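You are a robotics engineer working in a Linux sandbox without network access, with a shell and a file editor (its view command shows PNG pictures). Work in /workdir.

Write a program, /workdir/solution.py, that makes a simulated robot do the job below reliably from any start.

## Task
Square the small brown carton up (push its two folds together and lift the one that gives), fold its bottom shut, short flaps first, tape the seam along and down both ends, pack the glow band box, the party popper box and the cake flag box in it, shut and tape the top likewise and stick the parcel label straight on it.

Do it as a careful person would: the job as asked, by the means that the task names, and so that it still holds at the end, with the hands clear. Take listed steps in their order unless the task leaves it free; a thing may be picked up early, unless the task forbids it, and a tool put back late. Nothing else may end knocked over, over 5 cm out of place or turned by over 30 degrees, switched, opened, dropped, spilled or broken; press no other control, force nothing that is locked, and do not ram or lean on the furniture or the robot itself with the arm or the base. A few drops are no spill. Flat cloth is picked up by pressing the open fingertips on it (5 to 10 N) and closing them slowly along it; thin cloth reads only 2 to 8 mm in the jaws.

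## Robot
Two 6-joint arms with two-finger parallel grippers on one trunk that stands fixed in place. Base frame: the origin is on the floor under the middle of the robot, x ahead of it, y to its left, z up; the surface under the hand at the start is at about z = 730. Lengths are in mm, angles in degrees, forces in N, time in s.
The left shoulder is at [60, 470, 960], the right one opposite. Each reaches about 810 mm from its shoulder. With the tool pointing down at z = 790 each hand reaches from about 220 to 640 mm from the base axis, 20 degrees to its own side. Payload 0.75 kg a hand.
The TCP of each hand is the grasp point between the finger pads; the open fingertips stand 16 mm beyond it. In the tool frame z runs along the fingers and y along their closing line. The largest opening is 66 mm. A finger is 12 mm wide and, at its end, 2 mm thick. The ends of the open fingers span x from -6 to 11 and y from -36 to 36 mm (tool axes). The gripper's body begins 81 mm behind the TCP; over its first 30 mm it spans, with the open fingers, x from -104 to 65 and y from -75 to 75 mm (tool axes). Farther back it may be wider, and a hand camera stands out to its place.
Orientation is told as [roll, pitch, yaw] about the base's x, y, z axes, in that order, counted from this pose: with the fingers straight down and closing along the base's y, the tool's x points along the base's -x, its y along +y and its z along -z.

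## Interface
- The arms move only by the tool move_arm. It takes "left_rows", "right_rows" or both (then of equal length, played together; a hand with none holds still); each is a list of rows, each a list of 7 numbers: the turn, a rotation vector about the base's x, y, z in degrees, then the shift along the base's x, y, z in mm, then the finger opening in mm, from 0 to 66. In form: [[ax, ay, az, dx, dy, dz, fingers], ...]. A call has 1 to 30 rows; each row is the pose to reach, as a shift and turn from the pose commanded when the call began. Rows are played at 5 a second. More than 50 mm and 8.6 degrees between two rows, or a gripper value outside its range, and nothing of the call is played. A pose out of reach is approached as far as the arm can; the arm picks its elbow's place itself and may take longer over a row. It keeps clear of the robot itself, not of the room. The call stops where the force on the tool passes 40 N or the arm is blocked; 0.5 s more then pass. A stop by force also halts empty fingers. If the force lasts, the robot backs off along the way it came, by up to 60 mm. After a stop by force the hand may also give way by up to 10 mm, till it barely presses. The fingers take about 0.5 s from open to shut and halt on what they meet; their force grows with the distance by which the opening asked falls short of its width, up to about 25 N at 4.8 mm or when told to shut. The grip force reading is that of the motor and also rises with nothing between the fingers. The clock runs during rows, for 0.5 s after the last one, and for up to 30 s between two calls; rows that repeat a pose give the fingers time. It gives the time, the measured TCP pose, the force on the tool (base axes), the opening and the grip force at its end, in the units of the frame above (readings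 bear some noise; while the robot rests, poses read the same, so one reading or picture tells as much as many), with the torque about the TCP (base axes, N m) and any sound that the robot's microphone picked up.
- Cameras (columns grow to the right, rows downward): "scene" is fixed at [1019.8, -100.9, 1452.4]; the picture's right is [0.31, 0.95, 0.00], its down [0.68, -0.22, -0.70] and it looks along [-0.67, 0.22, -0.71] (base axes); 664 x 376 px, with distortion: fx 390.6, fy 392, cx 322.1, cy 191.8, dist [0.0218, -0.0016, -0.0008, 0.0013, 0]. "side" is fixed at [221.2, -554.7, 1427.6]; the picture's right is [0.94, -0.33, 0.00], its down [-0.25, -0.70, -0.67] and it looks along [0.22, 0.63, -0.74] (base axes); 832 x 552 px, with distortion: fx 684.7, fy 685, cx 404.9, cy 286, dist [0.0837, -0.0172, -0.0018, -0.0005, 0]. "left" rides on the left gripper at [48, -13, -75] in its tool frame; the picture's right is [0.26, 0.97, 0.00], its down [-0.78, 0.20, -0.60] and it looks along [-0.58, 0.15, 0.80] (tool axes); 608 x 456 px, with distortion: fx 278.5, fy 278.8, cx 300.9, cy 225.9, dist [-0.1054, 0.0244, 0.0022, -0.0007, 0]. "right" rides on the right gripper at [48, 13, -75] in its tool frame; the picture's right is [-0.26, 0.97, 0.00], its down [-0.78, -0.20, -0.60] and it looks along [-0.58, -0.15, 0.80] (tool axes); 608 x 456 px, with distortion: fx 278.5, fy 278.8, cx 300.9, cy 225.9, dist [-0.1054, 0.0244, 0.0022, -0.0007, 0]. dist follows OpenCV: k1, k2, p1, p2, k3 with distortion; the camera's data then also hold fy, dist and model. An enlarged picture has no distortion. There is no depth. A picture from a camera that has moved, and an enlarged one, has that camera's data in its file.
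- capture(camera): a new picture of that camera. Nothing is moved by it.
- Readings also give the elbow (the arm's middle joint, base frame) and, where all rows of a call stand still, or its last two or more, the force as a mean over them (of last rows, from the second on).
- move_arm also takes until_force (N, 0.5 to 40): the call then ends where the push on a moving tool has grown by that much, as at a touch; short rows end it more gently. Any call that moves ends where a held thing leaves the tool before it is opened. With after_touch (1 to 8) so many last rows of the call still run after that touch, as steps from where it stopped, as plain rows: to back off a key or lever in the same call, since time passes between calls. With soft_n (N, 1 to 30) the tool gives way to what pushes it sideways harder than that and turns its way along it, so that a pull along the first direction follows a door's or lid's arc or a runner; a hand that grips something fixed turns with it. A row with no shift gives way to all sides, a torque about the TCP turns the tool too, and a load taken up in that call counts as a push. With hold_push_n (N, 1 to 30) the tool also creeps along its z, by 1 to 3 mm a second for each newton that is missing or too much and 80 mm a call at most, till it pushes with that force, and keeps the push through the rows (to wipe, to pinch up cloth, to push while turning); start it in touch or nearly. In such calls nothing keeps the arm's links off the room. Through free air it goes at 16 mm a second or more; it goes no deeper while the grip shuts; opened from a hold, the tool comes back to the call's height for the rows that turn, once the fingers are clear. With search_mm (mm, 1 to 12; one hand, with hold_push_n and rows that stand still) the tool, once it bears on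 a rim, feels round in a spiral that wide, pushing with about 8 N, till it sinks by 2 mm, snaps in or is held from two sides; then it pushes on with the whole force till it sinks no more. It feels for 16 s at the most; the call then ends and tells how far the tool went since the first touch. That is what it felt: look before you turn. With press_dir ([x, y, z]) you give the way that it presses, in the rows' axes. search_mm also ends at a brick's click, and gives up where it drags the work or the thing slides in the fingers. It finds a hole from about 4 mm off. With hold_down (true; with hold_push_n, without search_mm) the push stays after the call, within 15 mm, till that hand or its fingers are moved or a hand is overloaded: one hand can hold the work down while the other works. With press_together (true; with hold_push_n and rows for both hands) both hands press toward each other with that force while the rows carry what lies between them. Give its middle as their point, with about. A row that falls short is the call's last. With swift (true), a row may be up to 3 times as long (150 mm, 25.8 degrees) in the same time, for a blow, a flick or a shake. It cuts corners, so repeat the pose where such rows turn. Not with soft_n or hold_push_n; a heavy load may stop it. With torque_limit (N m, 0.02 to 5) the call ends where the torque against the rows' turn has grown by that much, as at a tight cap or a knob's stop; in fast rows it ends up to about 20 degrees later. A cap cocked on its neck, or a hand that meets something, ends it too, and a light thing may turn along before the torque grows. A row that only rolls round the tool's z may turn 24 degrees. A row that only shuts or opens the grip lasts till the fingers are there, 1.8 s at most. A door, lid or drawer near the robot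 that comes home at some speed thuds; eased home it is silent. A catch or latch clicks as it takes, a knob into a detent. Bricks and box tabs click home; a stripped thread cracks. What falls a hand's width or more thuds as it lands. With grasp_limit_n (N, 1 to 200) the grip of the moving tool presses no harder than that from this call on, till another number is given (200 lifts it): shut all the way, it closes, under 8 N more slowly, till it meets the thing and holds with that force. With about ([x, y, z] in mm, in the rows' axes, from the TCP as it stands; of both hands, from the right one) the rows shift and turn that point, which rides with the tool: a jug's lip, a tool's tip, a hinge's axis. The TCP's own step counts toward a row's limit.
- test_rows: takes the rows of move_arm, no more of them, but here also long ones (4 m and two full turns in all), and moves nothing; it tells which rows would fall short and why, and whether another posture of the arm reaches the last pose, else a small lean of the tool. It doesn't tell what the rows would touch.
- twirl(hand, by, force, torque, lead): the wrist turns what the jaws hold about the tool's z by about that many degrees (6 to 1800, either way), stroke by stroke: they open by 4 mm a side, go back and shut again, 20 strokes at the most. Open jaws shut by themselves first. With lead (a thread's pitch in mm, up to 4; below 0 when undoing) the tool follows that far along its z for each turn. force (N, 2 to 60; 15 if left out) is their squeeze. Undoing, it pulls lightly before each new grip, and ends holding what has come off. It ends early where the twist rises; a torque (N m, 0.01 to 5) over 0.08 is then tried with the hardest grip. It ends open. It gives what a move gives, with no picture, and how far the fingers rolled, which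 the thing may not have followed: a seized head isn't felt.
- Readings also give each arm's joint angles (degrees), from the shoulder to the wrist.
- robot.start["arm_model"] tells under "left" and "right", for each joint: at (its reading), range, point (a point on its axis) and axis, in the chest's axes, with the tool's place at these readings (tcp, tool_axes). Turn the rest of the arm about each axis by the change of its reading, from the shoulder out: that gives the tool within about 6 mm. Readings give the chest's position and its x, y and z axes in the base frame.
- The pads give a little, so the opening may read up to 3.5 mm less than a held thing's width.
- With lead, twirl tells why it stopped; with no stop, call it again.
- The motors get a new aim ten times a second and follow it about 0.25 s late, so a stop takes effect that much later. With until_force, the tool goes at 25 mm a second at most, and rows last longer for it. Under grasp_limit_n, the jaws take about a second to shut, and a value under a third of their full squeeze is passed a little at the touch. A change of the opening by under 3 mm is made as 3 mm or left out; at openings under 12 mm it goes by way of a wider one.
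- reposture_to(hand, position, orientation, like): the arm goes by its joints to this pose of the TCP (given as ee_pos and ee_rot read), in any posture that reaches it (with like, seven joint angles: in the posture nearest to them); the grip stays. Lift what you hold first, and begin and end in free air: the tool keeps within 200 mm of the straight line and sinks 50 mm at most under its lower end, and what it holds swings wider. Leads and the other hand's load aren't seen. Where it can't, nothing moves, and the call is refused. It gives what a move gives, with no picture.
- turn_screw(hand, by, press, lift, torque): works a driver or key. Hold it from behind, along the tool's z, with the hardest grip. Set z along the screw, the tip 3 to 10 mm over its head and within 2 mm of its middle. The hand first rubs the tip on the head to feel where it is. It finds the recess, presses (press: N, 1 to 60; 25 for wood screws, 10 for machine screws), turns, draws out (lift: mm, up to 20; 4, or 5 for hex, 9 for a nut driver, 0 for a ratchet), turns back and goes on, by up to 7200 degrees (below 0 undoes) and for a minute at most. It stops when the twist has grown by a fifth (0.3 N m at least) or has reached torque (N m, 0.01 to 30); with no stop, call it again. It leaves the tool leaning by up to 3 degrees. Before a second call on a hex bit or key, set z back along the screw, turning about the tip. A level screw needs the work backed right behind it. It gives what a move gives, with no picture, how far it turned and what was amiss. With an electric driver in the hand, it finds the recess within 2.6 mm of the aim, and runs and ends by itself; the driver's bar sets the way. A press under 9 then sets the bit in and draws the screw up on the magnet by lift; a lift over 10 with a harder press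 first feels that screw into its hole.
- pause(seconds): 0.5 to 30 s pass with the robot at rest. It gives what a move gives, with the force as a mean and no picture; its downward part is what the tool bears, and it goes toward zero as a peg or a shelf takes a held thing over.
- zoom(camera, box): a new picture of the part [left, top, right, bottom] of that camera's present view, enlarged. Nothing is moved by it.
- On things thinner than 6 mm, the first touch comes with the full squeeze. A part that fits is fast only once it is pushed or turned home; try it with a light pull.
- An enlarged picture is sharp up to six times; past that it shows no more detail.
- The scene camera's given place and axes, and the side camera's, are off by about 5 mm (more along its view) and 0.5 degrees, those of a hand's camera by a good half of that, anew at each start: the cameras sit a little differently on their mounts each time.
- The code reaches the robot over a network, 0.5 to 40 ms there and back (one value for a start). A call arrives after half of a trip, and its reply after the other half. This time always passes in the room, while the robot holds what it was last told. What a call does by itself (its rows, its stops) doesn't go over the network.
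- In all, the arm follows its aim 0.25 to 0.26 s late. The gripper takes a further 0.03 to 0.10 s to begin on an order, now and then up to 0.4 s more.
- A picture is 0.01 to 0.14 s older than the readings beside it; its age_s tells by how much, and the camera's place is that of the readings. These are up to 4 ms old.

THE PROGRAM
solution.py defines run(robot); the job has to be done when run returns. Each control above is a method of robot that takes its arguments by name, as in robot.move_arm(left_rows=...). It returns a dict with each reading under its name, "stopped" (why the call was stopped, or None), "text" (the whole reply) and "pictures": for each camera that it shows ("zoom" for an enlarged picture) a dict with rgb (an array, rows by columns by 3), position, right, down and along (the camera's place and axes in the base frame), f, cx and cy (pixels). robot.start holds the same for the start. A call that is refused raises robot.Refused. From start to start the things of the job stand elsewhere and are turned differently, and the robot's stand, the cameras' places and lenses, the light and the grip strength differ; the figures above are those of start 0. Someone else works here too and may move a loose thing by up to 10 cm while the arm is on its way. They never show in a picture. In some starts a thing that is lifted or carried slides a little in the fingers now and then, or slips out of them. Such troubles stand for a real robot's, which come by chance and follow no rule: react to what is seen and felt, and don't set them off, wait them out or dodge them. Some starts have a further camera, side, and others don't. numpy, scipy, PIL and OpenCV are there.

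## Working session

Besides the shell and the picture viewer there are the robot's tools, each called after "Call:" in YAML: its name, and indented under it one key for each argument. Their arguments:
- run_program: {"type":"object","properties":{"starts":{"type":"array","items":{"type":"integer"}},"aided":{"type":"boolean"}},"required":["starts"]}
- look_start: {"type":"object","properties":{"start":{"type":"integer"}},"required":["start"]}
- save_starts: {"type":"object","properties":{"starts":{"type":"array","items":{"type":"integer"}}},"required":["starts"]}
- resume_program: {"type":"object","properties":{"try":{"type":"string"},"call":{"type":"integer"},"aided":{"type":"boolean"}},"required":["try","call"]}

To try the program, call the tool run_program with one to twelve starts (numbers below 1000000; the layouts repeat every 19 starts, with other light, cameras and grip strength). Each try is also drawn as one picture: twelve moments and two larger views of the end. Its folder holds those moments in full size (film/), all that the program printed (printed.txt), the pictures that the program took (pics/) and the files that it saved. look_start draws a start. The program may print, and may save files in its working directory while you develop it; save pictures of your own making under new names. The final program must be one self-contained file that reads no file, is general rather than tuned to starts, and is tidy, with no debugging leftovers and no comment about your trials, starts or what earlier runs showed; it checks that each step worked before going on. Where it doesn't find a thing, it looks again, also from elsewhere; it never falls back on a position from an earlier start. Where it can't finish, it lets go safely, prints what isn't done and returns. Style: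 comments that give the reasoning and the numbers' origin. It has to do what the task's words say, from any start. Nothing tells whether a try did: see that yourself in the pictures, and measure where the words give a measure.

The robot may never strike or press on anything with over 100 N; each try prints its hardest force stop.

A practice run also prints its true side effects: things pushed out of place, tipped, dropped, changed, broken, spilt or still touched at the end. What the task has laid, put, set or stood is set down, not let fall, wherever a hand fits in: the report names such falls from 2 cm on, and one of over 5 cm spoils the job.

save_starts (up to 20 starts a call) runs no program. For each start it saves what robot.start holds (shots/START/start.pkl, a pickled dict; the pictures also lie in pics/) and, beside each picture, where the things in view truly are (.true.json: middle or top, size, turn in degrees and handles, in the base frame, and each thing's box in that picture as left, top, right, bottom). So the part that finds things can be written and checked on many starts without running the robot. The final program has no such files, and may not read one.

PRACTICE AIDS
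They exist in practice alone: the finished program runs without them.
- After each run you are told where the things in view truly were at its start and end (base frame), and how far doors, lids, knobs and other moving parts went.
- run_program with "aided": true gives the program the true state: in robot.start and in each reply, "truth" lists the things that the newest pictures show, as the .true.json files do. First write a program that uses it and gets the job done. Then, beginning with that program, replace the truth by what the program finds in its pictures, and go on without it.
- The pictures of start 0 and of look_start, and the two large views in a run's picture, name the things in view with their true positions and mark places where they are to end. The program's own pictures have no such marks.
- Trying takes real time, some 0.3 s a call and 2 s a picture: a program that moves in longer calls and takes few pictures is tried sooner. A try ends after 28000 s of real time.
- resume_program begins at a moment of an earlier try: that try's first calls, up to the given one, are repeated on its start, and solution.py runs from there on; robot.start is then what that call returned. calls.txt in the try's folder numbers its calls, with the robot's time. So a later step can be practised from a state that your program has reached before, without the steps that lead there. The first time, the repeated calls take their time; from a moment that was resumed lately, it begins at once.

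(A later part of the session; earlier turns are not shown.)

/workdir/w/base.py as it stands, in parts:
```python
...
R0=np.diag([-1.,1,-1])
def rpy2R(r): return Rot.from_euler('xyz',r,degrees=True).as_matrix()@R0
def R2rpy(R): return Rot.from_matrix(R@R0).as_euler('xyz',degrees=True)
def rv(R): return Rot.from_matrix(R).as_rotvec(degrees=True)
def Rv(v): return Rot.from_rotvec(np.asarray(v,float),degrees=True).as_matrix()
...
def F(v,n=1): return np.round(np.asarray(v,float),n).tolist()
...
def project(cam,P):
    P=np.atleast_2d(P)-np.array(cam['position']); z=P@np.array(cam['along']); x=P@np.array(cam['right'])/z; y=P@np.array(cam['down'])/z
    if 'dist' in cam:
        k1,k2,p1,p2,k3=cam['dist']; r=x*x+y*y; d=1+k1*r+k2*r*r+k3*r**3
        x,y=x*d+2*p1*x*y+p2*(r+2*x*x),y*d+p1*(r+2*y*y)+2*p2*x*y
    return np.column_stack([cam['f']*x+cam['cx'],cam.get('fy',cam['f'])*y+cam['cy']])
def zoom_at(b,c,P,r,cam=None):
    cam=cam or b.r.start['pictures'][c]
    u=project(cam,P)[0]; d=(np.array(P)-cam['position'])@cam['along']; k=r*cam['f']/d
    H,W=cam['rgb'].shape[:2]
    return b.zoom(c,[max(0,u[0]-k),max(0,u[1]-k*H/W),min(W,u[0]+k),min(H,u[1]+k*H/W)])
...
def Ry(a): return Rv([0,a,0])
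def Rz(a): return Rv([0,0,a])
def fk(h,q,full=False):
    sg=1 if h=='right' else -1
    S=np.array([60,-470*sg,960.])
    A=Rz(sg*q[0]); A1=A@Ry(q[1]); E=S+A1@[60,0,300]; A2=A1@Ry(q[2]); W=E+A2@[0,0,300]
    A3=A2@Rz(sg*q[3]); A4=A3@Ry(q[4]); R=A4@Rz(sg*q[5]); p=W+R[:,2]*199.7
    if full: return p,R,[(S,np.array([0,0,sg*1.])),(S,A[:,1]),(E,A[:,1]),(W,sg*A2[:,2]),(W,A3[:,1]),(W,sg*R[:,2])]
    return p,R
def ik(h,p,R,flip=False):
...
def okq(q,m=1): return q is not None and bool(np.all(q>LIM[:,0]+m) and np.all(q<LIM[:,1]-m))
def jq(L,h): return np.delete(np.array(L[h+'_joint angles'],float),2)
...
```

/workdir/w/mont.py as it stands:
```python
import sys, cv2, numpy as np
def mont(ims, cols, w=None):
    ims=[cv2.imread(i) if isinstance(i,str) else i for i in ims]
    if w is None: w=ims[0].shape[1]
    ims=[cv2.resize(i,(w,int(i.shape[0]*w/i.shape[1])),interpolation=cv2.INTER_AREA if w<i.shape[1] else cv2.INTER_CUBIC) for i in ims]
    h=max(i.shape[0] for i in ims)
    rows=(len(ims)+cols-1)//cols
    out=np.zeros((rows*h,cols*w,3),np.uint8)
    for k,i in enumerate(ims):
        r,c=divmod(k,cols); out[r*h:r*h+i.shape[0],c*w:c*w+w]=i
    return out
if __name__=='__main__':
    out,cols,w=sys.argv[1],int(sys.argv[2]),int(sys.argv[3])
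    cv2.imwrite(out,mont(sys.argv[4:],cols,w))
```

```bash
cd /workdir; cat > w/sfm.py <<'E'
exec(open('w/base.py').read())
import glob
from scipy.optimize import least_squares
from scipy.sparse import lil_matrix, csr_matrix
import scipy.sparse as sp
from scipy.sparse.linalg import spsolve
def load(f):
    c=json.load(open(f[:-4]+'.json')); c['rgb']=cv2.imread(f); c['file']=f; return c
def camR(c):
    U,_,V=np.linalg.svd(np.column_stack([c['right'],c['down'],c['along']])); return U@V
def norm_pts(c,uv):
    K=np.array([[c['f'],0,c['cx']],[0,c.get('fy',c['f']),c['cy']],[0,0,1]])
    return cv2.undistortPointsIter(np.asarray(uv,float).reshape(-1,1,2),K,np.array(c.get('dist',[0]*5),float),None,None,(3,30,1e-9)).reshape(-1,2) if hasattr(cv2,'undistortPointsIter') else cv2.undistortPoints(np.asarray(uv,float).reshape(-1,1,2),K,np.array(c.get('dist',[0]*5),float)).reshape(-1,2)
def run_sfm(d):
    cams=[load(f) for f in sorted(glob.glob(d+'/pics/*.png'))]
    sift=cv2.SIFT_create(2500,contrastThreshold=0.015)
    for c in cams:
        g=cv2.cvtColor(c['rgb'],cv2.COLOR_BGR2GRAY); m=None
        c['hand']='left' in c['file'] or 'right' in c['file']
        dark=cv2.morphologyEx((cv2.blur(g,(3,3))<62).astype(np.uint8),cv2.MORPH_OPEN,np.ones((11,11)))
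        m=(1-cv2.dilate(dark,np.ones((13,13))))*255
        kp,de=sift.detectAndCompute(g,m.astype(np.uint8)); c['x']=norm_pts(c,[k.pt for k in kp]); de=np.sqrt(de/de.sum(1,keepdims=True)); c['de']=de.astype(np.float32)
        c['R']=camR(c); c['p']=np.array(c['position'],float)
    par={}
    def find(a):
        while par.setdefault(a,a)!=a: par[a]=par[par[a]]; a=par[a]
        return a
    for i,a in enumerate(cams):
        for j in range(i):
            b=cams[j]
            D=2-2*a['de']@b['de'].T; k=D.argmin(1); d1=D[np.arange(len(k)),k]; back=D.argmin(0); D[np.arange(len(k)),k]=9; d2=D.min(1)
            ok=np.nonzero((d1<0.62*d2)&(back[k]==np.arange(len(k))))[0]
            if len(ok)<15: continue
            E,inl=cv2.findEssentialMat(a['x'][ok],b['x'][k[ok]],np.eye(3),cv2.RANSAC,0.999,1.0/280)
            if inl is None or inl.sum()<14: continue
            for u in ok[inl.ravel()>0]: par[find((i,u))]=find((j,k[u]))
    tr={}
    for a in list(par): tr.setdefault(find(a),[]).append(a)
    tr=[t for t in tr.values() if len(t)>=3 and len({i for i,_ in t})==len(t)]
    print(len(tr),'tracks')
    obs=np.array([(n,i,*cams[i]['x'][u]) for n,t in enumerate(tr) for i,u in t]); pi=obs[:,0].astype(int); ci=obs[:,1].astype(int); x=obs[:,2:]
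    R=np.array([c['R'] for c in cams]); p=np.array([c['p'] for c in cams]); f=np.array([min(c['f'],500) for c in cams])[ci]
    R_0,p_0=R.copy(),p.copy()
    def tri():
        d=np.einsum('nij,nj->ni',R[ci],np.c_[x,np.ones(len(x))]); d/=np.linalg.norm(d,axis=1,keepdims=True)
        A=np.eye(3)-d[:,:,None]*d[:,None,:]; AA=np.zeros((len(tr),3,3)); bb=np.zeros((len(tr),3)); dm=np.zeros((len(tr),3)); pm=np.zeros((len(tr),3)); n=np.bincount(pi)[:,None]
        np.add.at(AA,pi,A); np.add.at(bb,pi,np.einsum('nij,nj->ni',A,p[ci])); np.add.at(dm,pi,d); np.add.at(pm,pi,p[ci])
        far=pm/n+dm/n*2500
        return np.linalg.solve(AA+1e-3*np.eye(3),(bb+1e-3*far)[:,:,None])[:,:,0]
    X=tri(); nc=len(cams)
    sw=np.array([[1/np.radians(4)]*3+[1/10.]*3 if c['hand'] else [1/np.radians(.4)]*3+[1/4.]*3 for c in cams])
    for it,sc in enumerate([40,30,20,20,10,10,5,5,3,3,2,2,1,1,1,1,1,1,1,1,1,1]):
        if it in (3,6,9): X=tri()
        Y=np.einsum('nji,nj->ni',R[ci],X[pi]-p[ci]); z=Y[:,2]; good=z>50; z=np.where(good,z,1e3)
        r=(Y[:,:2]/z[:,None]-x)*f[:,None]; e=np.linalg.norm(r,axis=1); w=good/(1+(e/sc)**2)**.5/max(.5,sc/2)
        Jp=np.zeros((len(x),2,3)); Jp[:,0,0]=Jp[:,1,1]=1/z; Jp[:,:,2]=-Y[:,:2]/z[:,None]**2; Jp*=(f*w)[:,None,None]
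        JX=np.einsum('nij,nkj->nik',Jp,R[ci]); Jr=np.cross(JX,(X[pi]-p[ci])[:,None,:]); Jc=np.concatenate([Jr,-JX],2)
        rows=np.arange(2*len(x)).reshape(-1,2,1)
        A=sp.csr_matrix((Jc.ravel(),(np.broadcast_to(rows,Jc.shape).ravel(),np.broadcast_to((ci*6)[:,None,None]+np.arange(6),Jc.shape).ravel())),(2*len(x),6*nc))
        B=sp.csr_matrix((JX.ravel(),(np.broadcast_to(rows,JX.shape).ravel(),np.broadcast_to((pi*3)[:,None,None]+np.arange(3),JX.shape).ravel())),(2*len(x),3*len(tr)))
        rr=(r*w[:,None]).ravel()
        V=np.zeros((len(tr),3,3)); np.add.at(V,pi,np.einsum('nij,nik->njk',JX,JX)); V+=np.eye(3)*(1e-3*np.trace(V,axis1=1,axis2=2)[:,None,None]*(it<8)+1e-6)
        Vi=sp.bsr_matrix((np.linalg.inv(V),np.arange(len(tr)),np.arange(len(tr)+1))).tocsr()
        Wm=A.T@B; pr=np.c_[Rot.from_matrix(R@R_0.transpose(0,2,1)).as_rotvec(),p-p_0].ravel()
        S=(A.T@A-Wm@Vi@Wm.T).toarray()+np.diag(sw.ravel()**2); g=A.T@rr-Wm@(Vi@(B.T@rr))+sw.ravel()**2*pr
        dc=-np.linalg.solve(S,g); dX=-Vi@(B.T@rr+Wm.T@dc); dc=dc.reshape(-1,6)
        R=Rot.from_rotvec(dc[:,:3]).as_matrix()@R; p=p+dc[:,3:]; X=X+dX.reshape(-1,3)
    print('median err',np.median(e),(e<1.5).mean())
    out={c['file'].split('/')[-1]:dict(R=R[i],p=p[i],R0=R_0[i],p0=p_0[i],n=int(((ci==i)&(e<1.5)).sum())) for i,c in enumerate(cams)}
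    pickle.dump((out,X,np.bincount(pi,e<1.5)),open(d+'/sfm.pkl','wb')); return out
if __name__=='__main__':
    out=run_sfm(sys.argv[1])
    for k,o in out.items(): print(k,o['n'],F(rv(o['R']@o['R0'].T)),F(o['p']-o['p0']))
E
time python3 w/sfm.py runs/004_start0
```

```text
1850 tracks
median err 0.31949641421163344 0.8829499323410014
000_left.png 95 [-1.9, -0.8, 0.7] [-1.0, -3.4, 2.1]
000_right.png 115 [-1.9, -1.2, 2.0] [0.7, -1.5, -0.9]
000_scene.png 28 [0.2, -0.4, -0.5] [-1.8, -0.2, -1.6]
000_side.png 237 [0.1, -0.1, -0.0] [0.3, -5.4, -0.2]
001_zoom.png 45 [0.0, -0.2, -0.4] [2.7, 2.7, -1.2]
002_zoom.png 16 [0.0, -0.2, -0.4] [1.2, 2.6, -2.2]
003_zoom.png 62 [0.3, -0.2, -0.6] [0.3, -2.1, -3.7]
004_zoom.png 28 [0.1, -0.2, -0.4] [1.0, 1.3, -2.1]
008_right.png 33 [-2.1, -0.7, 4.1] [-4.0, -1.1, -3.0]
012_right.png 84 [-1.7, -1.7, 3.7] [-1.8, -1.7, -4.7]
015_right.png 72 [-2.2, -1.3, 3.5] [1.8, -2.2, -1.6]
019_right.png 79 [-2.9, -0.8, 2.5] [-0.3, -2.1, -0.7]
022_right.png 82 [-2.3, -1.1, 2.8] [-0.4, -1.9, -2.0]
026_right.png 71 [-2.4, -1.2, 3.8] [-2.5, 5.5, -1.1]
029_right.png 8 [-1.7, -1.8, 3.6] [-3.7, 5.4, -0.7]
033_right.png 73 [-3.0, -1.4, 2.4] [-1.7, 0.2, -1.9]
037_right.png 107 [-3.6, -0.5, 2.6] [2.6, 4.4, 3.0]
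041_right.png 113 [-2.4, -0.3, 3.5] [1.0, -4.1, 0.3]
044_right.png 15 [-2.4, -1.3, 3.5] [3.8, 1.1, 2.1]
048_right.png 163 [-2.7, -2.2, 2.4] [0.2, 0.4, 0.2]
051_right.png 49 [-2.1, -1.3, 2.3] [3.9, -0.7, 0.9]
055_right.png 54 [-2.5, -0.9, 2.3] [2.8, 1.8, 2.3]
059_right.png 90 [-2.4, -1.9, 3.2] [-2.8, 7.1, 1.1]
062_right.png 69 [-3.1, -1.0, 2.9] [2.2, 2.1, 0.8]
066_right.png 38 [-2.4, -1.4, 3.3] [1.1, 2.9, -0.5]
069_right.png 8 [-1.7, -1.3, 1.7] [1.9, -1.4, 3.7]
073_right.png 43 [-1.9, -1.7, 3.4] [1.1, -3.5, -1.9]
077_right.png 68 [-2.3, -1.1, 3.7] [-4.7, 7.2, -2.8]
081_right.png 86 [-2.2, -0.4, 3.0] [2.9, -2.8, 0.7]
084_right.png 78 [-1.9, -1.4, 3.4] [-2.2, 0.2, -2.0]
088_right.png 47 [-2.7, -0.2, 3.2] [0.0, -2.3, -1.1]
092_right.png 85 [-2.2, -1.5, 3.6] [-5.5, 4.0, -2.8]
095_right.png 32 [-2.4, 0.1, 2.9] [0.9, -1.9, 5.8]
099_right.png 196 [-3.3, -0.7, 2.6] [-0.0, -2.2, -0.0]
102_right.png 57 [-2.0, -1.8, 3.1] [-2.8, -1.8, -2.8]
106_right.png 79 [-2.7, -1.1, 2.2] [-1.4, 2.0, -2.3]
109_right.png 107 [-1.9, -0.9, 3.4] [-0.6, 0.7, -1.3]
113_right.png 71 [-2.3, -1.5, 3.5] [0.8, -1.1, -2.5]
116_right.png 209 [-2.8, -1.6, 2.8] [0.4, -1.6, 0.0]
120_right.png 54 [-2.7, -1.2, 2.8] [-0.5, 4.2, 0.8]
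124_left.png 215 [-1.9, -0.1, 1.2] [-2.4, -2.7, 2.3]
128_left.png 21 [-2.9, 0.7, 0.7] [0.6, -2.6, 8.9]
131_left.png 74 [-2.6, 0.5, 0.8] [-0.1, -5.4, 5.7]
135_left.png 171 [-1.2, 2.5, 0.5] [-7.3, -0.3, -0.5]
138_left.png 286 [-1.7, -0.2, 1.7] [-1.7, -1.8, 2.6]
141_left.png 238 [-1.7, -0.8, 1.8] [1.6, 5.2, 2.1]
145_left.png 66 [-2.3, 0.1, 1.0] [1.7, 0.9, 1.8]
148_left.png 63 [-2.6, 0.6, 0.6] [-1.1, -4.2, 4.9]
152_left.png 185 [-1.9, -0.7, 1.5] [1.8, 4.1, 3.4]
155_left.png 173 [-2.2, 0.7, 1.0] [-2.4, -3.9, 3.8]
159_left.png 135 [-1.4, -0.7, 1.9] [4.1, 3.4, 6.8]
162_left.png 91 [-2.1, 0.5, 1.1] [-2.4, -2.4, 2.8]
166_left.png 122 [-2.4, 0.1, 0.6] [2.3, 0.6, 3.6]
169_left.png 243 [-1.6, -0.5, 1.6] [-2.1, -1.8, 2.0]
173_left.png 93 [-2.2, -0.1, 1.4] [2.4, 2.1, 2.3]
176_left.png 89 [-1.5, 1.9, 0.1] [0.0, 0.9, 1.9]
179_left.png 55 [-3.8, 0.5, 0.5] [3.9, 5.3, -3.9]
183_left.png 275 [-1.7, -0.0, 1.7] [-0.9, 0.8, 1.8]
186_left.png 288 [-1.4, 2.0, 0.7] [-4.5, 2.8, -2.3]
189_left.png 165 [-2.1, -0.3, 0.6] [-1.8, 0.3, 0.3]
192_left.png 129 [-1.1, -0.3, 2.5] [4.3, 4.9, 1.8]
196_left.png 242 [-2.0, 0.2, 1.2] [-1.4, -1.0, 2.5]
199_left.png 270 [-2.0, -0.0, 1.0] [-2.3, -3.2, 2.7]
202_left.png 35 [-2.7, 0.0, 1.2] [4.2, -0.4, 6.1]
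206_left.png 169 [-1.3, 2.5, 0.3] [-6.3, -2.1, 1.5]
209_left.png 171 [-2.1, 0.3, 1.1] [-2.8, -2.3, 1.5]
212_left.png 74 [-2.3, -0.2, 1.2] [2.8, -0.3, 4.5]
216_left.png 10 [-1.3, 2.2, 0.5] [1.6, -2.0, 5.7]
219_left.png 115 [-2.2, 0.3, 0.3] [-0.2, 0.7, 1.0]
222_left.png 246 [-2.0, 1.1, 0.8] [-5.1, 0.9, -1.3]
225_left.png 169 [-1.9, 0.6, 1.5] [-3.0, -2.0, 2.4]
229_left.png 106 [-2.0, -1.1, 0.8] [1.0, 1.5, 2.5]
real	2m39.922s
user	4m29.187s
sys	0m1.128s
```

```bash
cd /workdir; cat > w/an2.py <<'E'
exec(open('w/base.py').read())
from scipy.optimize import least_squares
np.set_printoptions(linewidth=200,suppress=True,precision=2)
log=pickle.load(open('runs/004_start0/log.pkl','rb'))
out,X,_=pickle.load(open('runs/004_start0/sfm.pkl','rb'))
def gtorque(h,q):
    p,R,ax=fk(h,q,True); S,E,W=ax[1][0],ax[2][0],ax[3][0]
    ms=[((S+E)/2,0.8,1),((E+W)/2,0.7,2),(W+R[:,2]*60,0.4,4),(W+R[:,2]*110-R[:,0]*15,0.6,5)]
    return np.array([sum(np.cross((c-o)/1000,[0,0,-9.81*m])@a for c,m,k in ms if k>=j) for j,(o,a) in enumerate(ax)])
D={}
for h in('right','left'):
    ks=[k for k in out if h in k][1:]; es=[e for e in log if e['h']==h]; D[h]=[]; prev=None
    for k,e in zip(ks,es):
        o=out[k]; q=jq(e['L'],h); pr=np.array(e['L'][h+'_ee_pos']); Rr=rpy2R(e['L'][h+'_ee_rot']); q=ik(h,pr,Rr)
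        dq=np.zeros(6) if prev is None else q-prev; prev=q
        if o['n']<40: continue
        D[h].append((q,Rr.T@(o['p0']-pr),Rr.T@o['R0'],o['p'],o['R'],gtorque(h,q),np.sign(dq)))
def res(v,mode,raw=False):
    r=[]; G=Rv(v[:3]); 
    for n,h in enumerate(D):
        u=v[7+n*30:37+n*30]
        for q,pc,Rc,p,R,g,sd in D[h]:
            qq=q+u[:6]+(mode>=1)*u[12:18]*g+(mode>=2)*u[18:24]*np.tanh(g/0.15)+(mode>=3)*u[24:30]*sd
            P,T=fk(h,qq); pp=P+T@(pc+u[6:9]); RR=T@Rv(u[9:12])@Rc
            r.append(np.r_[(G@(p-[400,0,800])*(1+v[6]/100)+[400,0,800]+v[3:6]-pp)/1.5,rv(G@R@RR.T)/0.2])
    if raw: return np.array(r)*([1.5]*3+[.2]*3)
    sg=np.r_[[.5]*3,[5]*3,1,np.tile(np.r_[[3]*6,[3]*3,[.3]*3,[.5]*6,[1]*6,[1]*6],2)]
    return np.r_[np.ravel(r),v/sg]
for mode in range(4):
    s=least_squares(res,np.zeros(67),args=(mode,),max_nfev=8)
    print('mode',mode,'rms',np.sqrt((res(s.x,mode,True)**2).mean(0)),'gauge',s.x[:7])
    for n in range(2): print(s.x[7+n*30:37+n*30].reshape(5,6)[:2+mode])
E
OMP_NUM_THREADS=1 python3 w/an2.py
```

```text
mode 0 rms [0.44 0.96 0.95 0.18 0.09 0.06] gauge [-0.05 -0.46 -0.09  3.13 -1.61  1.96  0.25]
[[ 0.33  0.25 -0.48 -2.8   0.79 -1.61]
 [ 0.75 -0.17 -1.75 -0.12  0.15 -0.01]]
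[[-0.36 -0.09 -0.24  1.88 -1.42 -0.19]
 [ 2.26 -1.6  -2.97 -0.07  0.25  0.01]]
mode 1 rms [0.43 0.95 0.95 0.17 0.09 0.05] gauge [-0.06 -0.45 -0.11  3.23 -1.78  1.87  0.26]
[[ 0.31  0.24 -0.53 -2.8   0.79 -1.61]
 [ 0.75 -0.17 -1.82 -0.12  0.15 -0.01]
 [ 0.    0.    0.02  0.   -0.06  0.01]]
[[-0.38 -0.04 -0.31  1.9  -1.44 -0.23]
 [ 2.23 -1.59 -2.84 -0.07  0.24  0.01]
 [-0.   -0.    0.   -0.08  0.26  0.03]]
mode 2 rms [0.43 0.95 0.96 0.17 0.09 0.05] gauge [-0.05 -0.44 -0.12  3.2  -1.77  1.84  0.27]
[[ 0.3   0.22 -0.49 -2.79  0.79 -1.61]
 [ 0.75 -0.17 -1.85 -0.12  0.15 -0.01]
 [-0.    0.    0.02 -0.06  0.05  0.  ]
 [ 0.    0.02 -0.05  0.02 -0.05  0.01]]
[[-0.39 -0.05 -0.17  1.9  -1.44 -0.25]
 [ 2.23 -1.59 -2.83 -0.07  0.24  0.01]
 [-0.    0.   -0.03  0.02 -0.09  0.  ]
 [-0.   -0.01 -0.02 -0.04  0.15  0.03]]
mode 3 rms [0.43 0.92 0.95 0.17 0.09 0.06] gauge [-0.06 -0.43 -0.1   3.09 -1.56  1.83  0.3 ]
[[ 0.32  0.18 -0.41 -2.79  0.8  -1.61]
 [ 0.77 -0.16 -1.92 -0.12  0.15 -0.01]
 [-0.    0.01 -0.01 -0.06  0.06 -0.  ]
 [ 0.    0.02 -0.05  0.02 -0.04 -0.01]
 [-0.01 -0.02  0.01 -0.    0.02 -0.01]]
[[-0.4  -0.14 -0.15  1.92 -1.44 -0.26]
 [ 2.27 -1.61 -2.76 -0.06  0.24  0.01]
 [ 0.    0.01 -0.02  0.06 -0.11 -0.  ]
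 [-0.   -0.02 -0.02 -0.01  0.15  0.  ]
 [ 0.04 -0.01 -0.01  0.03 -0.02 -0.01]]
```

```bash
cd /workdir
cat > w/bot.py <<'E'
CAL0={'right':dict(off=np.array([0.33,0.25,-0.48,-2.8,0.79,-1.61]),dt=np.array([.75,-.17,-1.75]),dr=np.array([-.12,.15,0])),
      'left':dict(off=np.array([-.36,-.09,-.24,1.88,-1.42,-.19]),dt=np.array([2.26,-1.6,-2.97]),dr=np.array([-.07,.25,0]))}
H=('left','right')
def ikn(h,p,R,q0):
    best=None
    for fl in(False,True):
        q=ik(h,p,R,fl)
        if q is None: return None
        for j in(3,5): q[j]=q0[j]+(q[j]-q0[j]+180)%360-180
        if best is None or np.abs(q-q0).sum()<np.abs(best-q0).sum(): best=q
    return best
class Unreach(Exception): pass
class TBot:
    def __init__(s,robot,cal=CAL0,resume=None):
        s.r=robot; s.last=robot.start; s.n=0; s.cal=cal; s.cams=dict(robot.start['pictures']); s.hist={}
        s.qc={h:s.qt(h) for h in H}; s.grip={h:s.last[h+'_width'] for h in H}; s.tr={}; s.mem={}
        if resume:
            d=pickle.load(open(f'/workdir/runs/{resume[0]}/state.pkl','rb')); s.n=resume[1]; s.qc,s.grip,s.mem=d['hist'][s.n]; s.cams=d['cams']; s.cal=d['cal']; s.hist={k:v for k,v in d['hist'].items() if k<=s.n}
        s.note(robot.start)
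    def note(s,r):
        for t in r.get('truth',[]): s.tr[t['name'].replace('small brown ','')]=t
    def done(s):
        import copy
        s.hist[s.n]=copy.deepcopy((s.qc,s.grip,s.mem)); pickle.dump(dict(hist=s.hist,cams=s.cams,cal=s.cal),open('state.pkl','wb'))
    def qt(s,h):
        q=ikn(h,s.last[h+'_ee_pos'],rpy2R(s.last[h+'_ee_rot']),jq(s.last,h))
        if q is None or np.abs(q-jq(s.last,h)).max()>.5: q=jq(s.last,h)
        return q+s.cal[h]['off']
    def pose(s,h): return fk(h,s.qt(h))
    def cmd(s,h): return fk(h,s.qc[h])
    def force(s,h): return np.array(s.last[h+'_contact_force'],float)
    def show(s,tag='',hs=H):
        L=s.last
        for h in hs:
            p,R=s.pose(h); pc,Rc=s.cmd(h)
            print(f"#{s.n} {tag} {h[0]} p={F(p)} e={F(p-pc)} er={F(rv(R@Rc.T))} F={L[h+'_contact_force']} M={L[h+'_moment']} w={L[h+'_width']} q={[int(v) for v in s.qt(h)]}")
        if L['stopped']: print('   STOP',L['stopped'])
    def jump(s,h,p,R,flip=False):
        q=ik(h,p,R,flip)
        if not okq(q): raise Unreach(f'{h} {p} {q}')
        qr=q-s.cal[h]['off']; P,T=fk(h,qr)
        s.last=s.r.reposture_to(hand=h,position=F(P,2),orientation=F(R2rpy(T),2),like=F(np.insert(qr,2,0))); s.n+=1; s.qc[h]=q; s.done()
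    def path(s,way,step=40,turn=7,**kw):
        cur={h:(*s.cmd(h),s.grip[h]) for h in H}; hands=[h for h in H if any(h in w for w in way)]; seq=[]; q=dict(s.qc)
        for w in way:
            nx={h:tuple(c if v is None else v for v,c in zip(w.get(h,(None,)*3),cur[h])) for h in cur}
            n=max([1]+[int(np.ceil(max(np.linalg.norm(np.array(nx[h][0])-cur[h][0])/step,np.linalg.norm(rv(nx[h][1]@cur[h][1].T))/turn)-1e-6)) for h in hands])
            for i in range(1,n+1):
                t=i/n
                for h in hands:
                    P=cur[h][0]+t*(np.array(nx[h][0])-cur[h][0]); qq=ikn(h,P,Rv(t*rv(nx[h][1]@cur[h][1].T))@cur[h][1],q[h])
                    if qq is None or not okq(qq-s.cal[h]['off']): raise Unreach(f'{h} {F(P)} {qq}')
                    q[h]=qq
                seq.append({h:(q[h],cur[h][2]+t*(nx[h][2]-cur[h][2])) for h in hands})
            cur={h:(np.array(nx[h][0],float),nx[h][1],nx[h][2]) for h in cur}
        for k in range(0,len(seq),30):
            ch=seq[k:k+30]; args={}
            for h in hands:
                p0,R_0=fk(h,s.qc[h]-s.cal[h]['off']); rows=[]
                for c in ch:
                    p,R=fk(h,c[h][0]-s.cal[h]['off']); rows.append([*map(float,rv(R@R_0.T)),*map(float,p-p0),float(c[h][1])])
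                args[h+'_rows']=rows
            s.last=s.r.move_arm(**args,**kw); s.n+=1; s.note(s.last)
            for h in hands: s.qc[h],s.grip[h]=ch[-1][h]
            if s.last['stopped']:
                for h in hands: s.qc[h]=s.qt(h)
                s.done(); print('STOPPED',s.last['stopped']); return False
            s.done()
        return True
    def go(s,h,p=None,R=None,g=None,**kw): return s.path([{h:(p,R,g)}],**kw)
    def by(s,h,d,**kw): return s.go(h,s.cmd(h)[0]+d,**kw)
    def wait(s,t): s.last=s.r.pause(seconds=t); s.n+=1; s.note(s.last); s.done()
    def fix(s,c,pic):
        if c in H:
            p,R=np.array(s.last[c+'_ee_pos']),rpy2R(s.last[c+'_ee_rot']); P,T=s.pose(c); k=s.cal[c]; pic=dict(pic)
            pic['position']=P+T@(R.T@(pic['position']-p)+k['dt'])
            for a in('right','down','along'): pic[a]=T@Rv(k['dr'])@R.T@pic[a]
            json.dump({a:(np.asarray(v).tolist()) for a,v in pic.items() if a!='rgb'},open(f'cam{s.n:03d}.json','w'))
        return pic
    def cap(s,c): r=s.r.capture(camera=c); s.n+=1; s.note(r); s.done(); return s.fix(c,r['pictures'][c])
    def zoom(s,c,box): r=s.r.zoom(camera=c,box=[int(b) for b in box]); s.n+=1; s.note(r); s.done(); return s.fix(c,r['pictures']['zoom'])
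    def see(s,c,P,r): return zoom_at(s,c,P,r,s.cams[c])
    def state(s):
        t=s.tr; c=t['carton']
        print(f"#{s.n} carton",c['centre'],c['yaw'],c['tilt'],{k[7:].replace(' flap','').replace('bottom','B').replace('top','T'):v['now'] for k,v in sorted(t.items()) if 'now' in v})
def aim(h,p,tilt,daz=0,roll=0):
    """tool leaning 'tilt' from straight down, away from its shoulder (+daz); roll about own z"""
    az=np.degrees(np.arctan2(p[1]-(470 if h=='left' else -470),p[0]-60))+daz
    return Rz(az)@Ry(-tilt)@R0@Rz(roll)
def lean(az,tilt,roll=0): return Rz(az)@Ry(-tilt)@R0@Rz(roll)
E
cat > w/e3.py <<'E'
def run(robot):
    b=TBot(robot); h='right'
    b.jump(h,[420,-300,950],R0); b.show('jump',[h]); print(b.last['text'])
    for d in([0,0,-30],[0,0,-3],[0,0,-3],[0,0,3],[0,0,3],[0,0,3],[0,0,3],[0,0,3],[0,0,3],[0,0,3],[0,0,30],[30,0,0],[-30,0,0],[0,30,0],[0,-30,0]):
        b.by(h,d); b.show(str(d),[h])
    b.wait(3); b.show('wait',[h])
    N=np.array([598,-385,768.])
    for p,R in (([590,-350,840],lean(0,0)),([590,-350,840],lean(0,0,60)),([540,-350,850],lean(0,20,0)),([420,-350,860],lean(0,0,0))):
        b.go(h,np.add(p,[0,0,30]),R); b.go(h,p); b.go(h); pic=b.cap(h)
        if p[0]>500: zoom_at(b,h,N,50,pic)
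    b.see('scene',N+[10,0,0],70)
    b.go(h,[420,-350,900],g=0)
    b.go(h,[450,-520,860],lean(-7,20)); b.go(h,[450,-520,765]); b.show('low',[h])
    for i in range(12): b.by(h,[0,0,-5]); b.show('press',[h])
    b.by(h,[0,0,60]); b.show('up',[h])
E
cat w/base.py w/bot.py w/e3.py > solution.py
```

```text
(no output)
```

Call:
run_program:
  starts: [0]
  aided: true

```text
start 0: the program ran to its end; ended at 43 s after 53 calls; force stops 3, the hardest at 54 N; side effects: none; picture: runs/005_start0/film.png
truly, at the start (base frame, mm): small brown carton middle [415.0, 80.0, 732.0], turned -111.0 degrees; glow band box middle [407.0, -246.0, 757.0], turned -5.0 degrees; small brown carton inside top [373.0, 96.0, 808.0], turned -111.0 degrees; party popper box middle [438.0, 362.0, 760.0], turned -93.0 degrees; cake flag box middle [353.0, 366.0, 755.0], turned -93.0 degrees; parcel label middle [553.0, 355.0, 814.0], turned -93.0 degrees; small brown carton back wall middle [361.0, -60.0, 741.0], turned to 178.0 degrees (shut 90.0, open 0.0); small brown carton right wall middle [348.0, -93.0, 734.0], turned to 2.0 degrees (shut 90.0, open 0.0); small brown carton back bottom flap middle [278.0, -28.0, 741.0], turned to 0.0 degrees (shut 90.0, open 0.0); small brown carton back top flap middle [444.0, -92.0, 741.0], turned to 0.0 degrees (shut 90.0, open 0.0); small brown carton right bottom flap middle [269.0, -62.0, 734.0], turned to -0.0 degrees (shut 90.0, open 0.0); small brown carton right top flap middle [427.0, -124.0, 734.0], turned to -0.0 degrees (shut 90.0, open 0.0); order board middle [478.0, 360.0, 734.0], turned -93.0 degrees; label feeder middle [579.0, 354.0, 776.0], turned -93.0 degrees; yellow birthday t-shirt middle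 [400.0, 619.0, 758.0], its own corners (two of the hem, then the upper outer ends) [[337.0, 637.0, 732.0], [366.0, 550.0, 732.0], [396.0, 523.0, 731.0], [356.0, 701.0, 731.0]], the middle of its top edge [500.0, 598.0, 732.0], 20% lying open; small brown carton front bottom flap middle [332.0, 112.0, 732.0], turned to 0.0 degrees (shut 90.0, open 0.0)
truly, at the end (base frame, mm): small brown carton middle [415.0, 80.0, 732.0], turned -111.0 degrees; glow band box middle [407.0, -246.0, 757.0], turned -5.0 degrees; small brown carton inside top [373.0, 96.0, 808.0], turned -111.0 degrees; party popper box middle [438.0, 362.0, 760.0], turned -93.0 degrees; cake flag box middle [353.0, 366.0, 755.0], turned -93.0 degrees; parcel label middle [553.0, 355.0, 814.0], turned -93.0 degrees; red tape gun middle [454.0, -370.0, 768.0], turned -5.0 degrees; tape gun board middle [459.0, -341.0, 734.0], turned -95.0 degrees; order board middle [478.0, 360.0, 734.0], turned -93.0 degrees; label feeder middle [579.0, 354.0, 776.0], turned -93.0 degrees; yellow birthday t-shirt middle [400.0, 619.0, 758.0], its own corners (two of the hem, then the upper outer ends) [[337.0, 637.0, 732.0], [366.0, 550.0, 732.0], [396.0, 523.0, 731.0], [356.0, 701.0, 731.0]], the middle of its top edge [500.0, 598.0, 732.0], 20% lying open; small brown carton left bottom flap middle [348.0, 143.0, 738.0], turned to 0.0 degrees (shut 90.0, open 0.0); small brown carton right top flap middle [427.0, -124.0, 734.0], turned to -0.0 degrees (shut 90.0, open 0.0); small brown carton left wall middle [428.0, 112.0, 738.0], turned to 2.0 degrees (shut 90.0, open 0.0); small brown carton back top flap middle [444.0, -92.0, 741.0], turned to 0.0 degrees (shut 90.0, open 0.0); small brown carton front bottom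 flap middle [332.0, 112.0, 732.0], turned to 0.0 degrees (shut 90.0, open 0.0)
truly, parts that move: small brown carton back wall turns from 90 (shut) to 0 (open) degrees: 178 at the start, 178 to 178 on the way, 178 at the end; small brown carton right wall turns from 90 (shut) to 0 (open) degrees: 2 at the start, 2 to 2 on the way, 2 at the end; small brown carton back bottom flap turns from 90 (shut) to 0 (open) degrees: 0 at the start, 0 to 0 on the way, 0 at the end; small brown carton back top flap turns from 90 (shut) to 0 (open) degrees: 0 at the start, 0 to 0 on the way, 0 at the end; small brown carton right bottom flap turns from 90 (shut) to 0 (open) degrees: -0 at the start, -0 to -0 on the way, -0 at the end; small brown carton right top flap turns from 90 (shut) to 0 (open) degrees: -0 at the start, -0 to -0 on the way, -0 at the end; small brown carton front bottom flap turns from 90 (shut) to 0 (open) degrees: 0 at the start, 0 to 0 on the way, 0 at the end; small brown carton left bottom flap turns from 90 (shut) to 0 (open) degrees: 0 at the start, 0 to 0 on the way, 0 at the end
p=[449.8, -519.6, 747.9] e=[-0.2, 0.4, 2.9] er=[0.1, -0.0, 0.2] F=[-5.5, 0.8, 18.1] M=[0.05, 0.61, 0.06] w=0.0 q=[-7, 26, 126, 2, 7, -2]
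#45 press r p=[449.8, -519.5, 747.6] e=[-0.2, 0.5, 7.6] er=[0.2, -0.1, 0.3] F=[-12.7, 0.8, 31.4] M=[0.11, 0.81, 0.04] w=0.0 q=[-7, 26, 126, 3, 7, -4]
STOPPED stopped in row 1 (right hand): the force on the tool passed its limit at 54 N (the readings are from after the stop); the commanded pose is now the measured one
#46 press r p=[450.4, -518.9, 747.5] e=[0.0, 0.0, 0.0] er=[0.0, 0.0, 0.0] F=[-16.3, 0.9, 25.0] M=[0.02, 0.42, 0.0] w=0.2 q=[-7, 26, 126, 2, 6, -3]
   STOP stopped in row 1 (right hand): the force on the tool passed its limit at 54 N (the readings are from after the stop); the commanded pose is now the measured one
#47 press r p=[451.0, -519.0, 748.3] e=[0.6, -0.1, 5.8] er=[0.5, -0.3, -1.1] F=[-8.8, -0.2, 14.8] M=[0.13, 0.48, -0.03] w=0.0 q=[-7, 26, 126, 4, 6, -4]
#48 press r p=[451.4, -518.9, 748.0] e=[1.0, -0.1, 10.5] er=[0.4, -0.5, -0.8] F=[-15.5, 1.9, 27.9] M=[0.16, 0.79, 0.05] w=0.0 q=[-7, 26, 126, 4, 6, -5]
STOPPED stopped in row 1 (right hand): the force on the tool passed its limit at 47 N (the readings are from after the stop); the commanded pose is now the measured one
#49 press r p=[452.2, -518.8, 748.2] e=[0.0, 0.0, 0.0] er=[0.0, 0.0, 0.0] F=[-5.0, -0.8, 8.7] M=[-0.11, 0.04, 0.02] w=0.0 q=[-7, 26, 126, 7, 6, -8]
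   STOP stopped in row 1 (right hand): the force on the tool passed its limit at 47 N (the readings are from after the stop); the commanded pose is now the measured one
#50 press r p=[452.8, -519.4, 747.9] e=[0.6, -0.5, 4.7] er=[0.4, -0.2, -0.9] F=[-7.5, 0.3, 11.6] M=[0.13, 0.41, -0.03] w=0.0 q=[-7, 26, 126, 8, 5, -8]
#51 press r p=[453.4, -519.2, 748.1] e=[1.2, -0.4, 9.9] er=[0.2, -0.4, -0.9] F=[-16.6, 1.3, 25.0] M=[0.18, 0.67, -0.03] w=0.0 q=[-7, 26, 126, 7, 5, -7]
STOPPED stopped in row 1 (right hand): the force on the tool passed its limit at 44 N (the readings are from after the stop); the commanded pose is now the measured one
#52 press r p=[453.1, -519.0, 748.4] e=[0.0, 0.0, 0.0] er=[0.0, 0.0, 0.0] F=[-4.7, -0.7, 6.0] M=[-0.05, -0.01, -0.01] w=0.0 q=[-7, 26, 126, 6, 5, -6]
   STOP stopped in row 1 (right hand): the force on the tool passed its limit at 44 N (the readings are from after the stop); the commanded pose is now the measured one
#53 up r p=[451.3, -518.8, 798.9] e=[-1.8, 0.3, -9.4] er=[0.2, 0.5, 0.2] F=[3.7, 0.0, -6.3] M=[-0.1, -0.21, 0.05] w=0.0 q=[-7, 17, 126, 3, 14, -4]
```

```bash
cd /workdir; grep '^#' runs/005_start0/printed.txt | cut -c1-130 | head -22;  ls runs/005_start0/pics/*.png | tr '\n' ' '; python3 w/mont.py w/m1.png 3 600 $(ls runs/005_start0/pics/*_zoom.png) $(ls runs/005_start0/pics/0*_right.png | sed -n '2p;5p')
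```

```text
#1 jump r p=[419.7, -299.8, 936.7] e=[-0.3, 0.2, -13.3] er=[-0.9, 1.8, -0.1] F=[11.2, 4.8, 0.7] M=[-0.2, 0.17, 0.02] w=66.0 q=[25,
#2 [0, 0, -30] r p=[419.3, -300.0, 921.0] e=[-0.7, 0.0, 1.0] er=[-0.1, 0.3, 0.1] F=[1.9, 1.1, 4.9] M=[-0.18, 0.14, 0.01] w=66.0 q=
#3 [0, 0, -3] r p=[419.7, -300.2, 917.1] e=[-0.3, -0.2, 0.1] er=[-0.0, 0.2, 0.2] F=[2.2, 1.8, 4.9] M=[-0.19, 0.21, 0.02] w=66.0 q=
#4 [0, 0, -3] r p=[419.4, -300.4, 914.5] e=[-0.6, -0.4, 0.5] er=[-0.0, 0.2, 0.2] F=[2.2, 0.7, 4.8] M=[-0.17, 0.23, 0.06] w=66.0 q=
#5 [0, 0, 3] r p=[419.3, -300.4, 914.3] e=[-0.7, -0.4, -2.7] er=[-0.0, 0.2, 0.2] F=[0.4, 0.4, 1.1] M=[0.01, -0.17, 0.0] w=66.0 q=[
#6 [0, 0, 3] r p=[418.1, -301.1, 914.0] e=[-1.9, -1.1, -6.0] er=[-0.2, 0.6, 0.2] F=[-4.5, -1.3, -1.0] M=[0.04, -0.24, 0.01] w=66.0
#7 [0, 0, 3] r p=[416.6, -301.8, 914.6] e=[-3.4, -1.8, -8.4] er=[-0.5, 1.2, 0.2] F=[-7.3, -3.6, -2.7] M=[0.1, -0.26, 0.01] w=66.0 
#8 [0, 0, 3] r p=[416.1, -301.9, 915.6] e=[-3.9, -1.9, -10.4] er=[-0.6, 1.4, 0.2] F=[-6.1, -3.2, -3.6] M=[0.08, -0.26, -0.03] w=66
#9 [0, 0, 3] r p=[416.9, -301.7, 918.1] e=[-3.1, -1.7, -10.9] er=[-0.6, 1.3, 0.1] F=[-5.9, -2.6, -2.8] M=[0.08, -0.28, -0.01] w=66
#10 [0, 0, 3] r p=[416.4, -301.7, 919.0] e=[-3.6, -1.7, -13.0] er=[-0.7, 1.5, 0.1] F=[-3.9, -2.7, -4.4] M=[0.08, -0.27, 0.02] w=66
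#11 [0, 0, 3] r p=[416.1, -302.0, 920.3] e=[-3.9, -2.0, -14.7] er=[-0.8, 1.8, 0.1] F=[-3.2, -2.4, -5.8] M=[0.11, -0.25, 0.06] w=66
#12 [0, 0, 30] r p=[418.4, -301.0, 944.9] e=[-1.6, -1.0, -20.1] er=[-1.0, 2.3, -0.2] F=[-1.2, 0.2, -6.2] M=[0.13, -0.18, -0.01] w=
#13 [30, 0, 0] r p=[444.7, -299.1, 958.3] e=[-5.3, 0.9, -6.7] er=[-0.2, 0.8, -0.4] F=[-10.4, -4.5, -3.8] M=[0.14, -0.19, -0.02] w=
#14 [-30, 0, 0] r p=[421.5, -299.8, 950.9] e=[1.5, 0.2, -14.1] er=[-0.9, 1.9, -0.3] F=[10.1, 5.2, 1.1] M=[-0.09, 0.2, 0.05] w=66.0
#15 [0, 30, 0] r p=[416.5, -274.2, 959.1] e=[-3.5, -4.2, -5.9] er=[-0.3, 0.6, -0.0] F=[-9.4, -6.2, -2.9] M=[0.1, -0.27, 0.06] w=66
#16 [0, -30, 0] r p=[418.5, -299.9, 950.3] e=[-1.5, 0.1, -14.7] er=[-0.9, 2.0, 0.0] F=[11.2, 5.2, 0.5] M=[-0.07, 0.24, 0.04] w=66.
#17 wait r p=[417.9, -301.5, 951.0] e=[-2.1, -1.5, -14.0] er=[-0.9, 1.9, 0.0] F=[8.5, 4.6, -0.2] M=[-0.1, 0.16, -0.02] w=66.0 q=[2
#40 low r p=[451.3, -519.6, 765.1] e=[1.3, 0.4, 0.1] er=[-0.1, 0.2, 0.2] F=[2.9, -0.6, 4.6] M=[0.09, 0.21, -0.02] w=0.0 q=[-7, 23,
#41 press r p=[451.1, -519.6, 759.0] e=[1.1, 0.4, -1.0] er=[-0.1, 0.1, 0.2] F=[3.4, 0.4, 4.0] M=[0.0, 0.29, 0.07] w=0.0 q=[-7, 24,
#42 press r p=[450.6, -519.6, 754.8] e=[0.6, 0.4, -0.2] er=[-0.1, 0.1, 0.3] F=[3.9, 0.2, 4.2] M=[0.0, 0.31, 0.05] w=0.0 q=[-7, 25,
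#43 press r p=[449.6, -519.6, 748.5] e=[-0.4, 0.4, -1.6] er=[-0.0, 0.3, 0.3] F=[0.4, 0.5, 3.9] M=[0.05, 0.28, 0.06] w=0.0 q=[-7, 2
#44 press r p=[449.8, -519.6, 747.9] e=[-0.2, 0.4, 2.9] er=[0.1, -0.0, 0.2] F=[-5.5, 0.8, 18.1] M=[0.05, 0.61, 0.06] w=0.0 q=[-7, 
runs/005_start0/pics/000_left.png runs/005_start0/pics/000_right.png runs/005_start0/pics/000_scene.png runs/005_start0/pics/000_side.png runs/005_start0/pics/024_right.png runs/005_start0/pics/025_zoom.png runs/005_start0/pics/030_right.png runs/005_start0/pics/031_zoom.png runs/005_start0/pics/035_right.png runs/005_start0/pics/036_zoom.png runs/005_start0/pics/041_right.png runs/005_start0/pics/042_zoom.png 
```

View /workdir/w/m1.png

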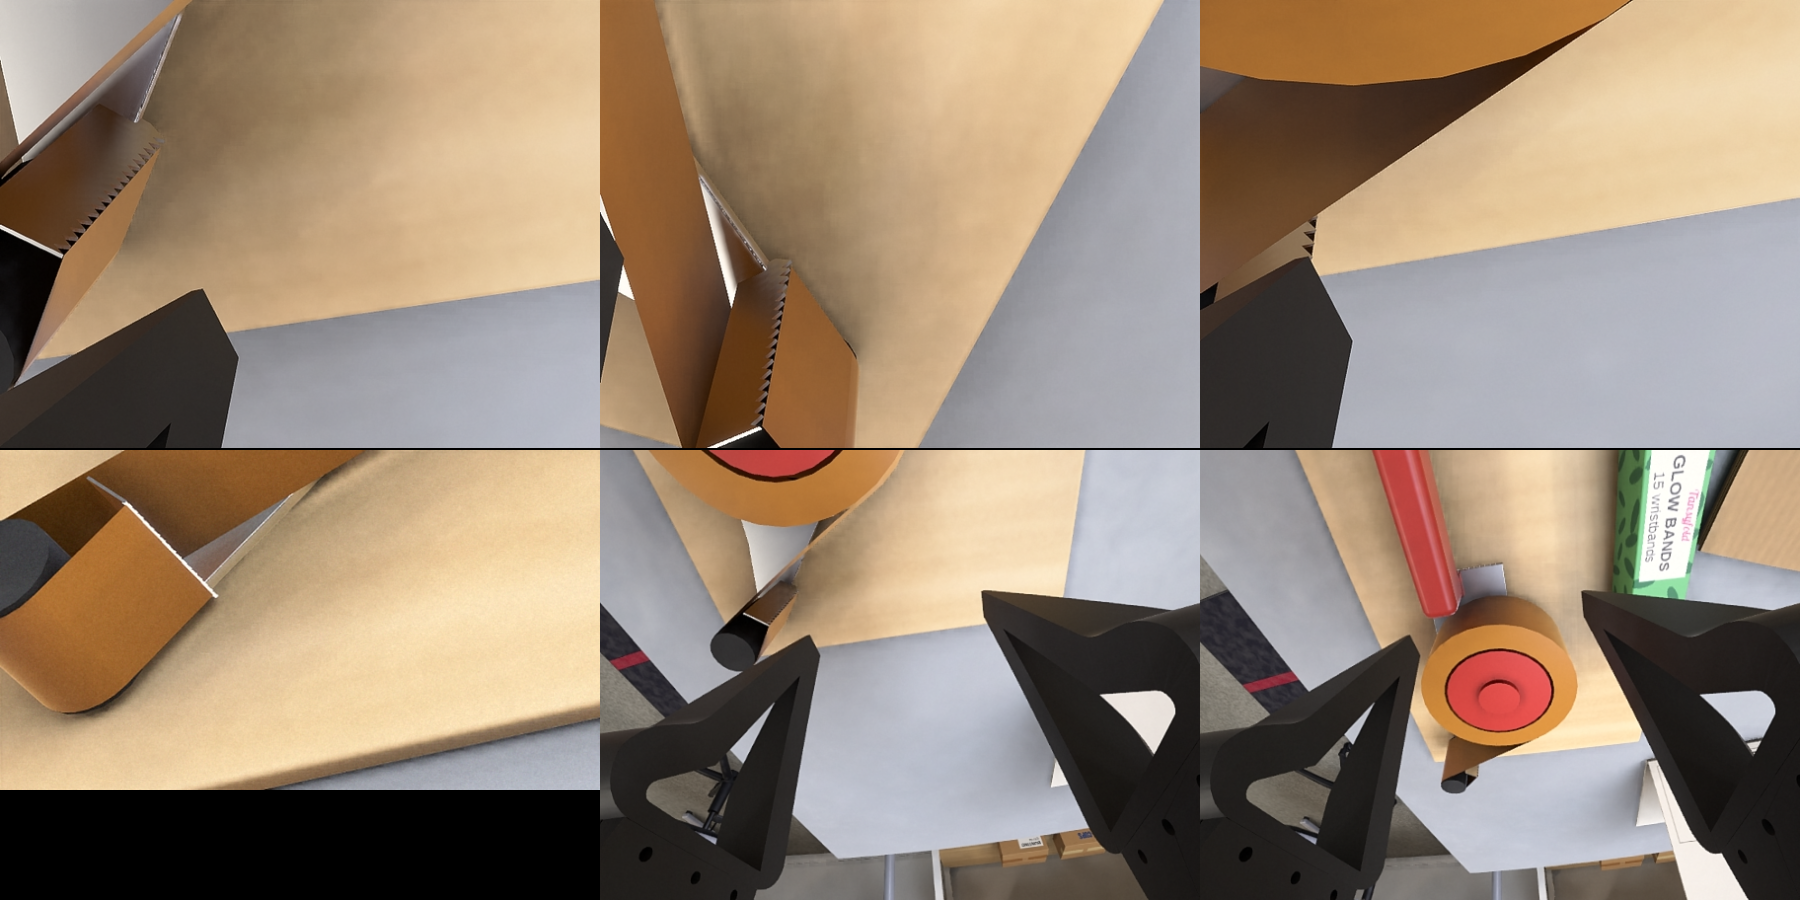

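```bash
cd /workdir; grep -v move_arm runs/005_start0/calls.txt | tr '\n' ';'; ls runs/005_start0/cam*; cat > w/ortho.py <<'E'
exec(open('w/base.py').read())
def ortho(cam,img,O,ax,ay,xr,yr,s=3):
    X,Y=np.meshgrid(np.arange(xr[0],xr[1],1/s),np.arange(yr[1],yr[0],-1/s))
    uv=project(cam,np.array(O)+X.reshape(-1,1)*ax+Y.reshape(-1,1)*ay).astype(np.float32)
    o=cv2.remap(img,uv[:,0].reshape(X.shape),uv[:,1].reshape(X.shape),cv2.INTER_CUBIC)
    for x in range(int(np.ceil(xr[0]/20))*20,xr[1],20):
        c=int((x-xr[0])*s); o[:,c]=o[:,c]//2+100; cv2.putText(o,str(x),(c+2,12),0,.4,(255,255,0))
    for y in range(int(np.ceil(yr[0]/20))*20,yr[1],20):
        c=min(int((yr[1]-y)*s),len(o)-1); o[c]=o[c]//2+100; cv2.putText(o,str(y),(2,c-2),0,.4,(255,255,0))
    return o
E
python3 - <<'E'
exec(open('w/ortho.py').read())
import glob
d='runs/005_start0/'
cs=sorted(glob.glob(d+'cam*.json')); ps=sorted(glob.glob(d+'pics/0*.png'))[4:]
A=Rz(-5)
o=[]
for k,z in((0,794),(6,794),(6,783),(4,794)):
    o.append(ortho(json.load(open(cs[k])),cv2.imread(ps[k]),[454,-370,z],A[:,0],A[:,1],(-165,165),(-75,75),2.7))
cv2.imwrite('w/m1.png',np.vstack([np.hstack(o[:2]),np.hstack(o[2:])]))
E
```

```text
1 1.6 s reposture_to;17 15.8 s pause;21 18.9 s capture;22 18.9 s zoom;26 22.7 s capture;27 22.7 s zoom;31 26.5 s capture;32 26.5 s zoom;36 29.3 s capture;37 29.3 s zoom;runs/005_start0/cam021.json
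runs/005_start0/cam022.json
runs/005_start0/cam026.json
runs/005_start0/cam027.json
runs/005_start0/cam031.json
runs/005_start0/cam032.json
runs/005_start0/cam036.json
```

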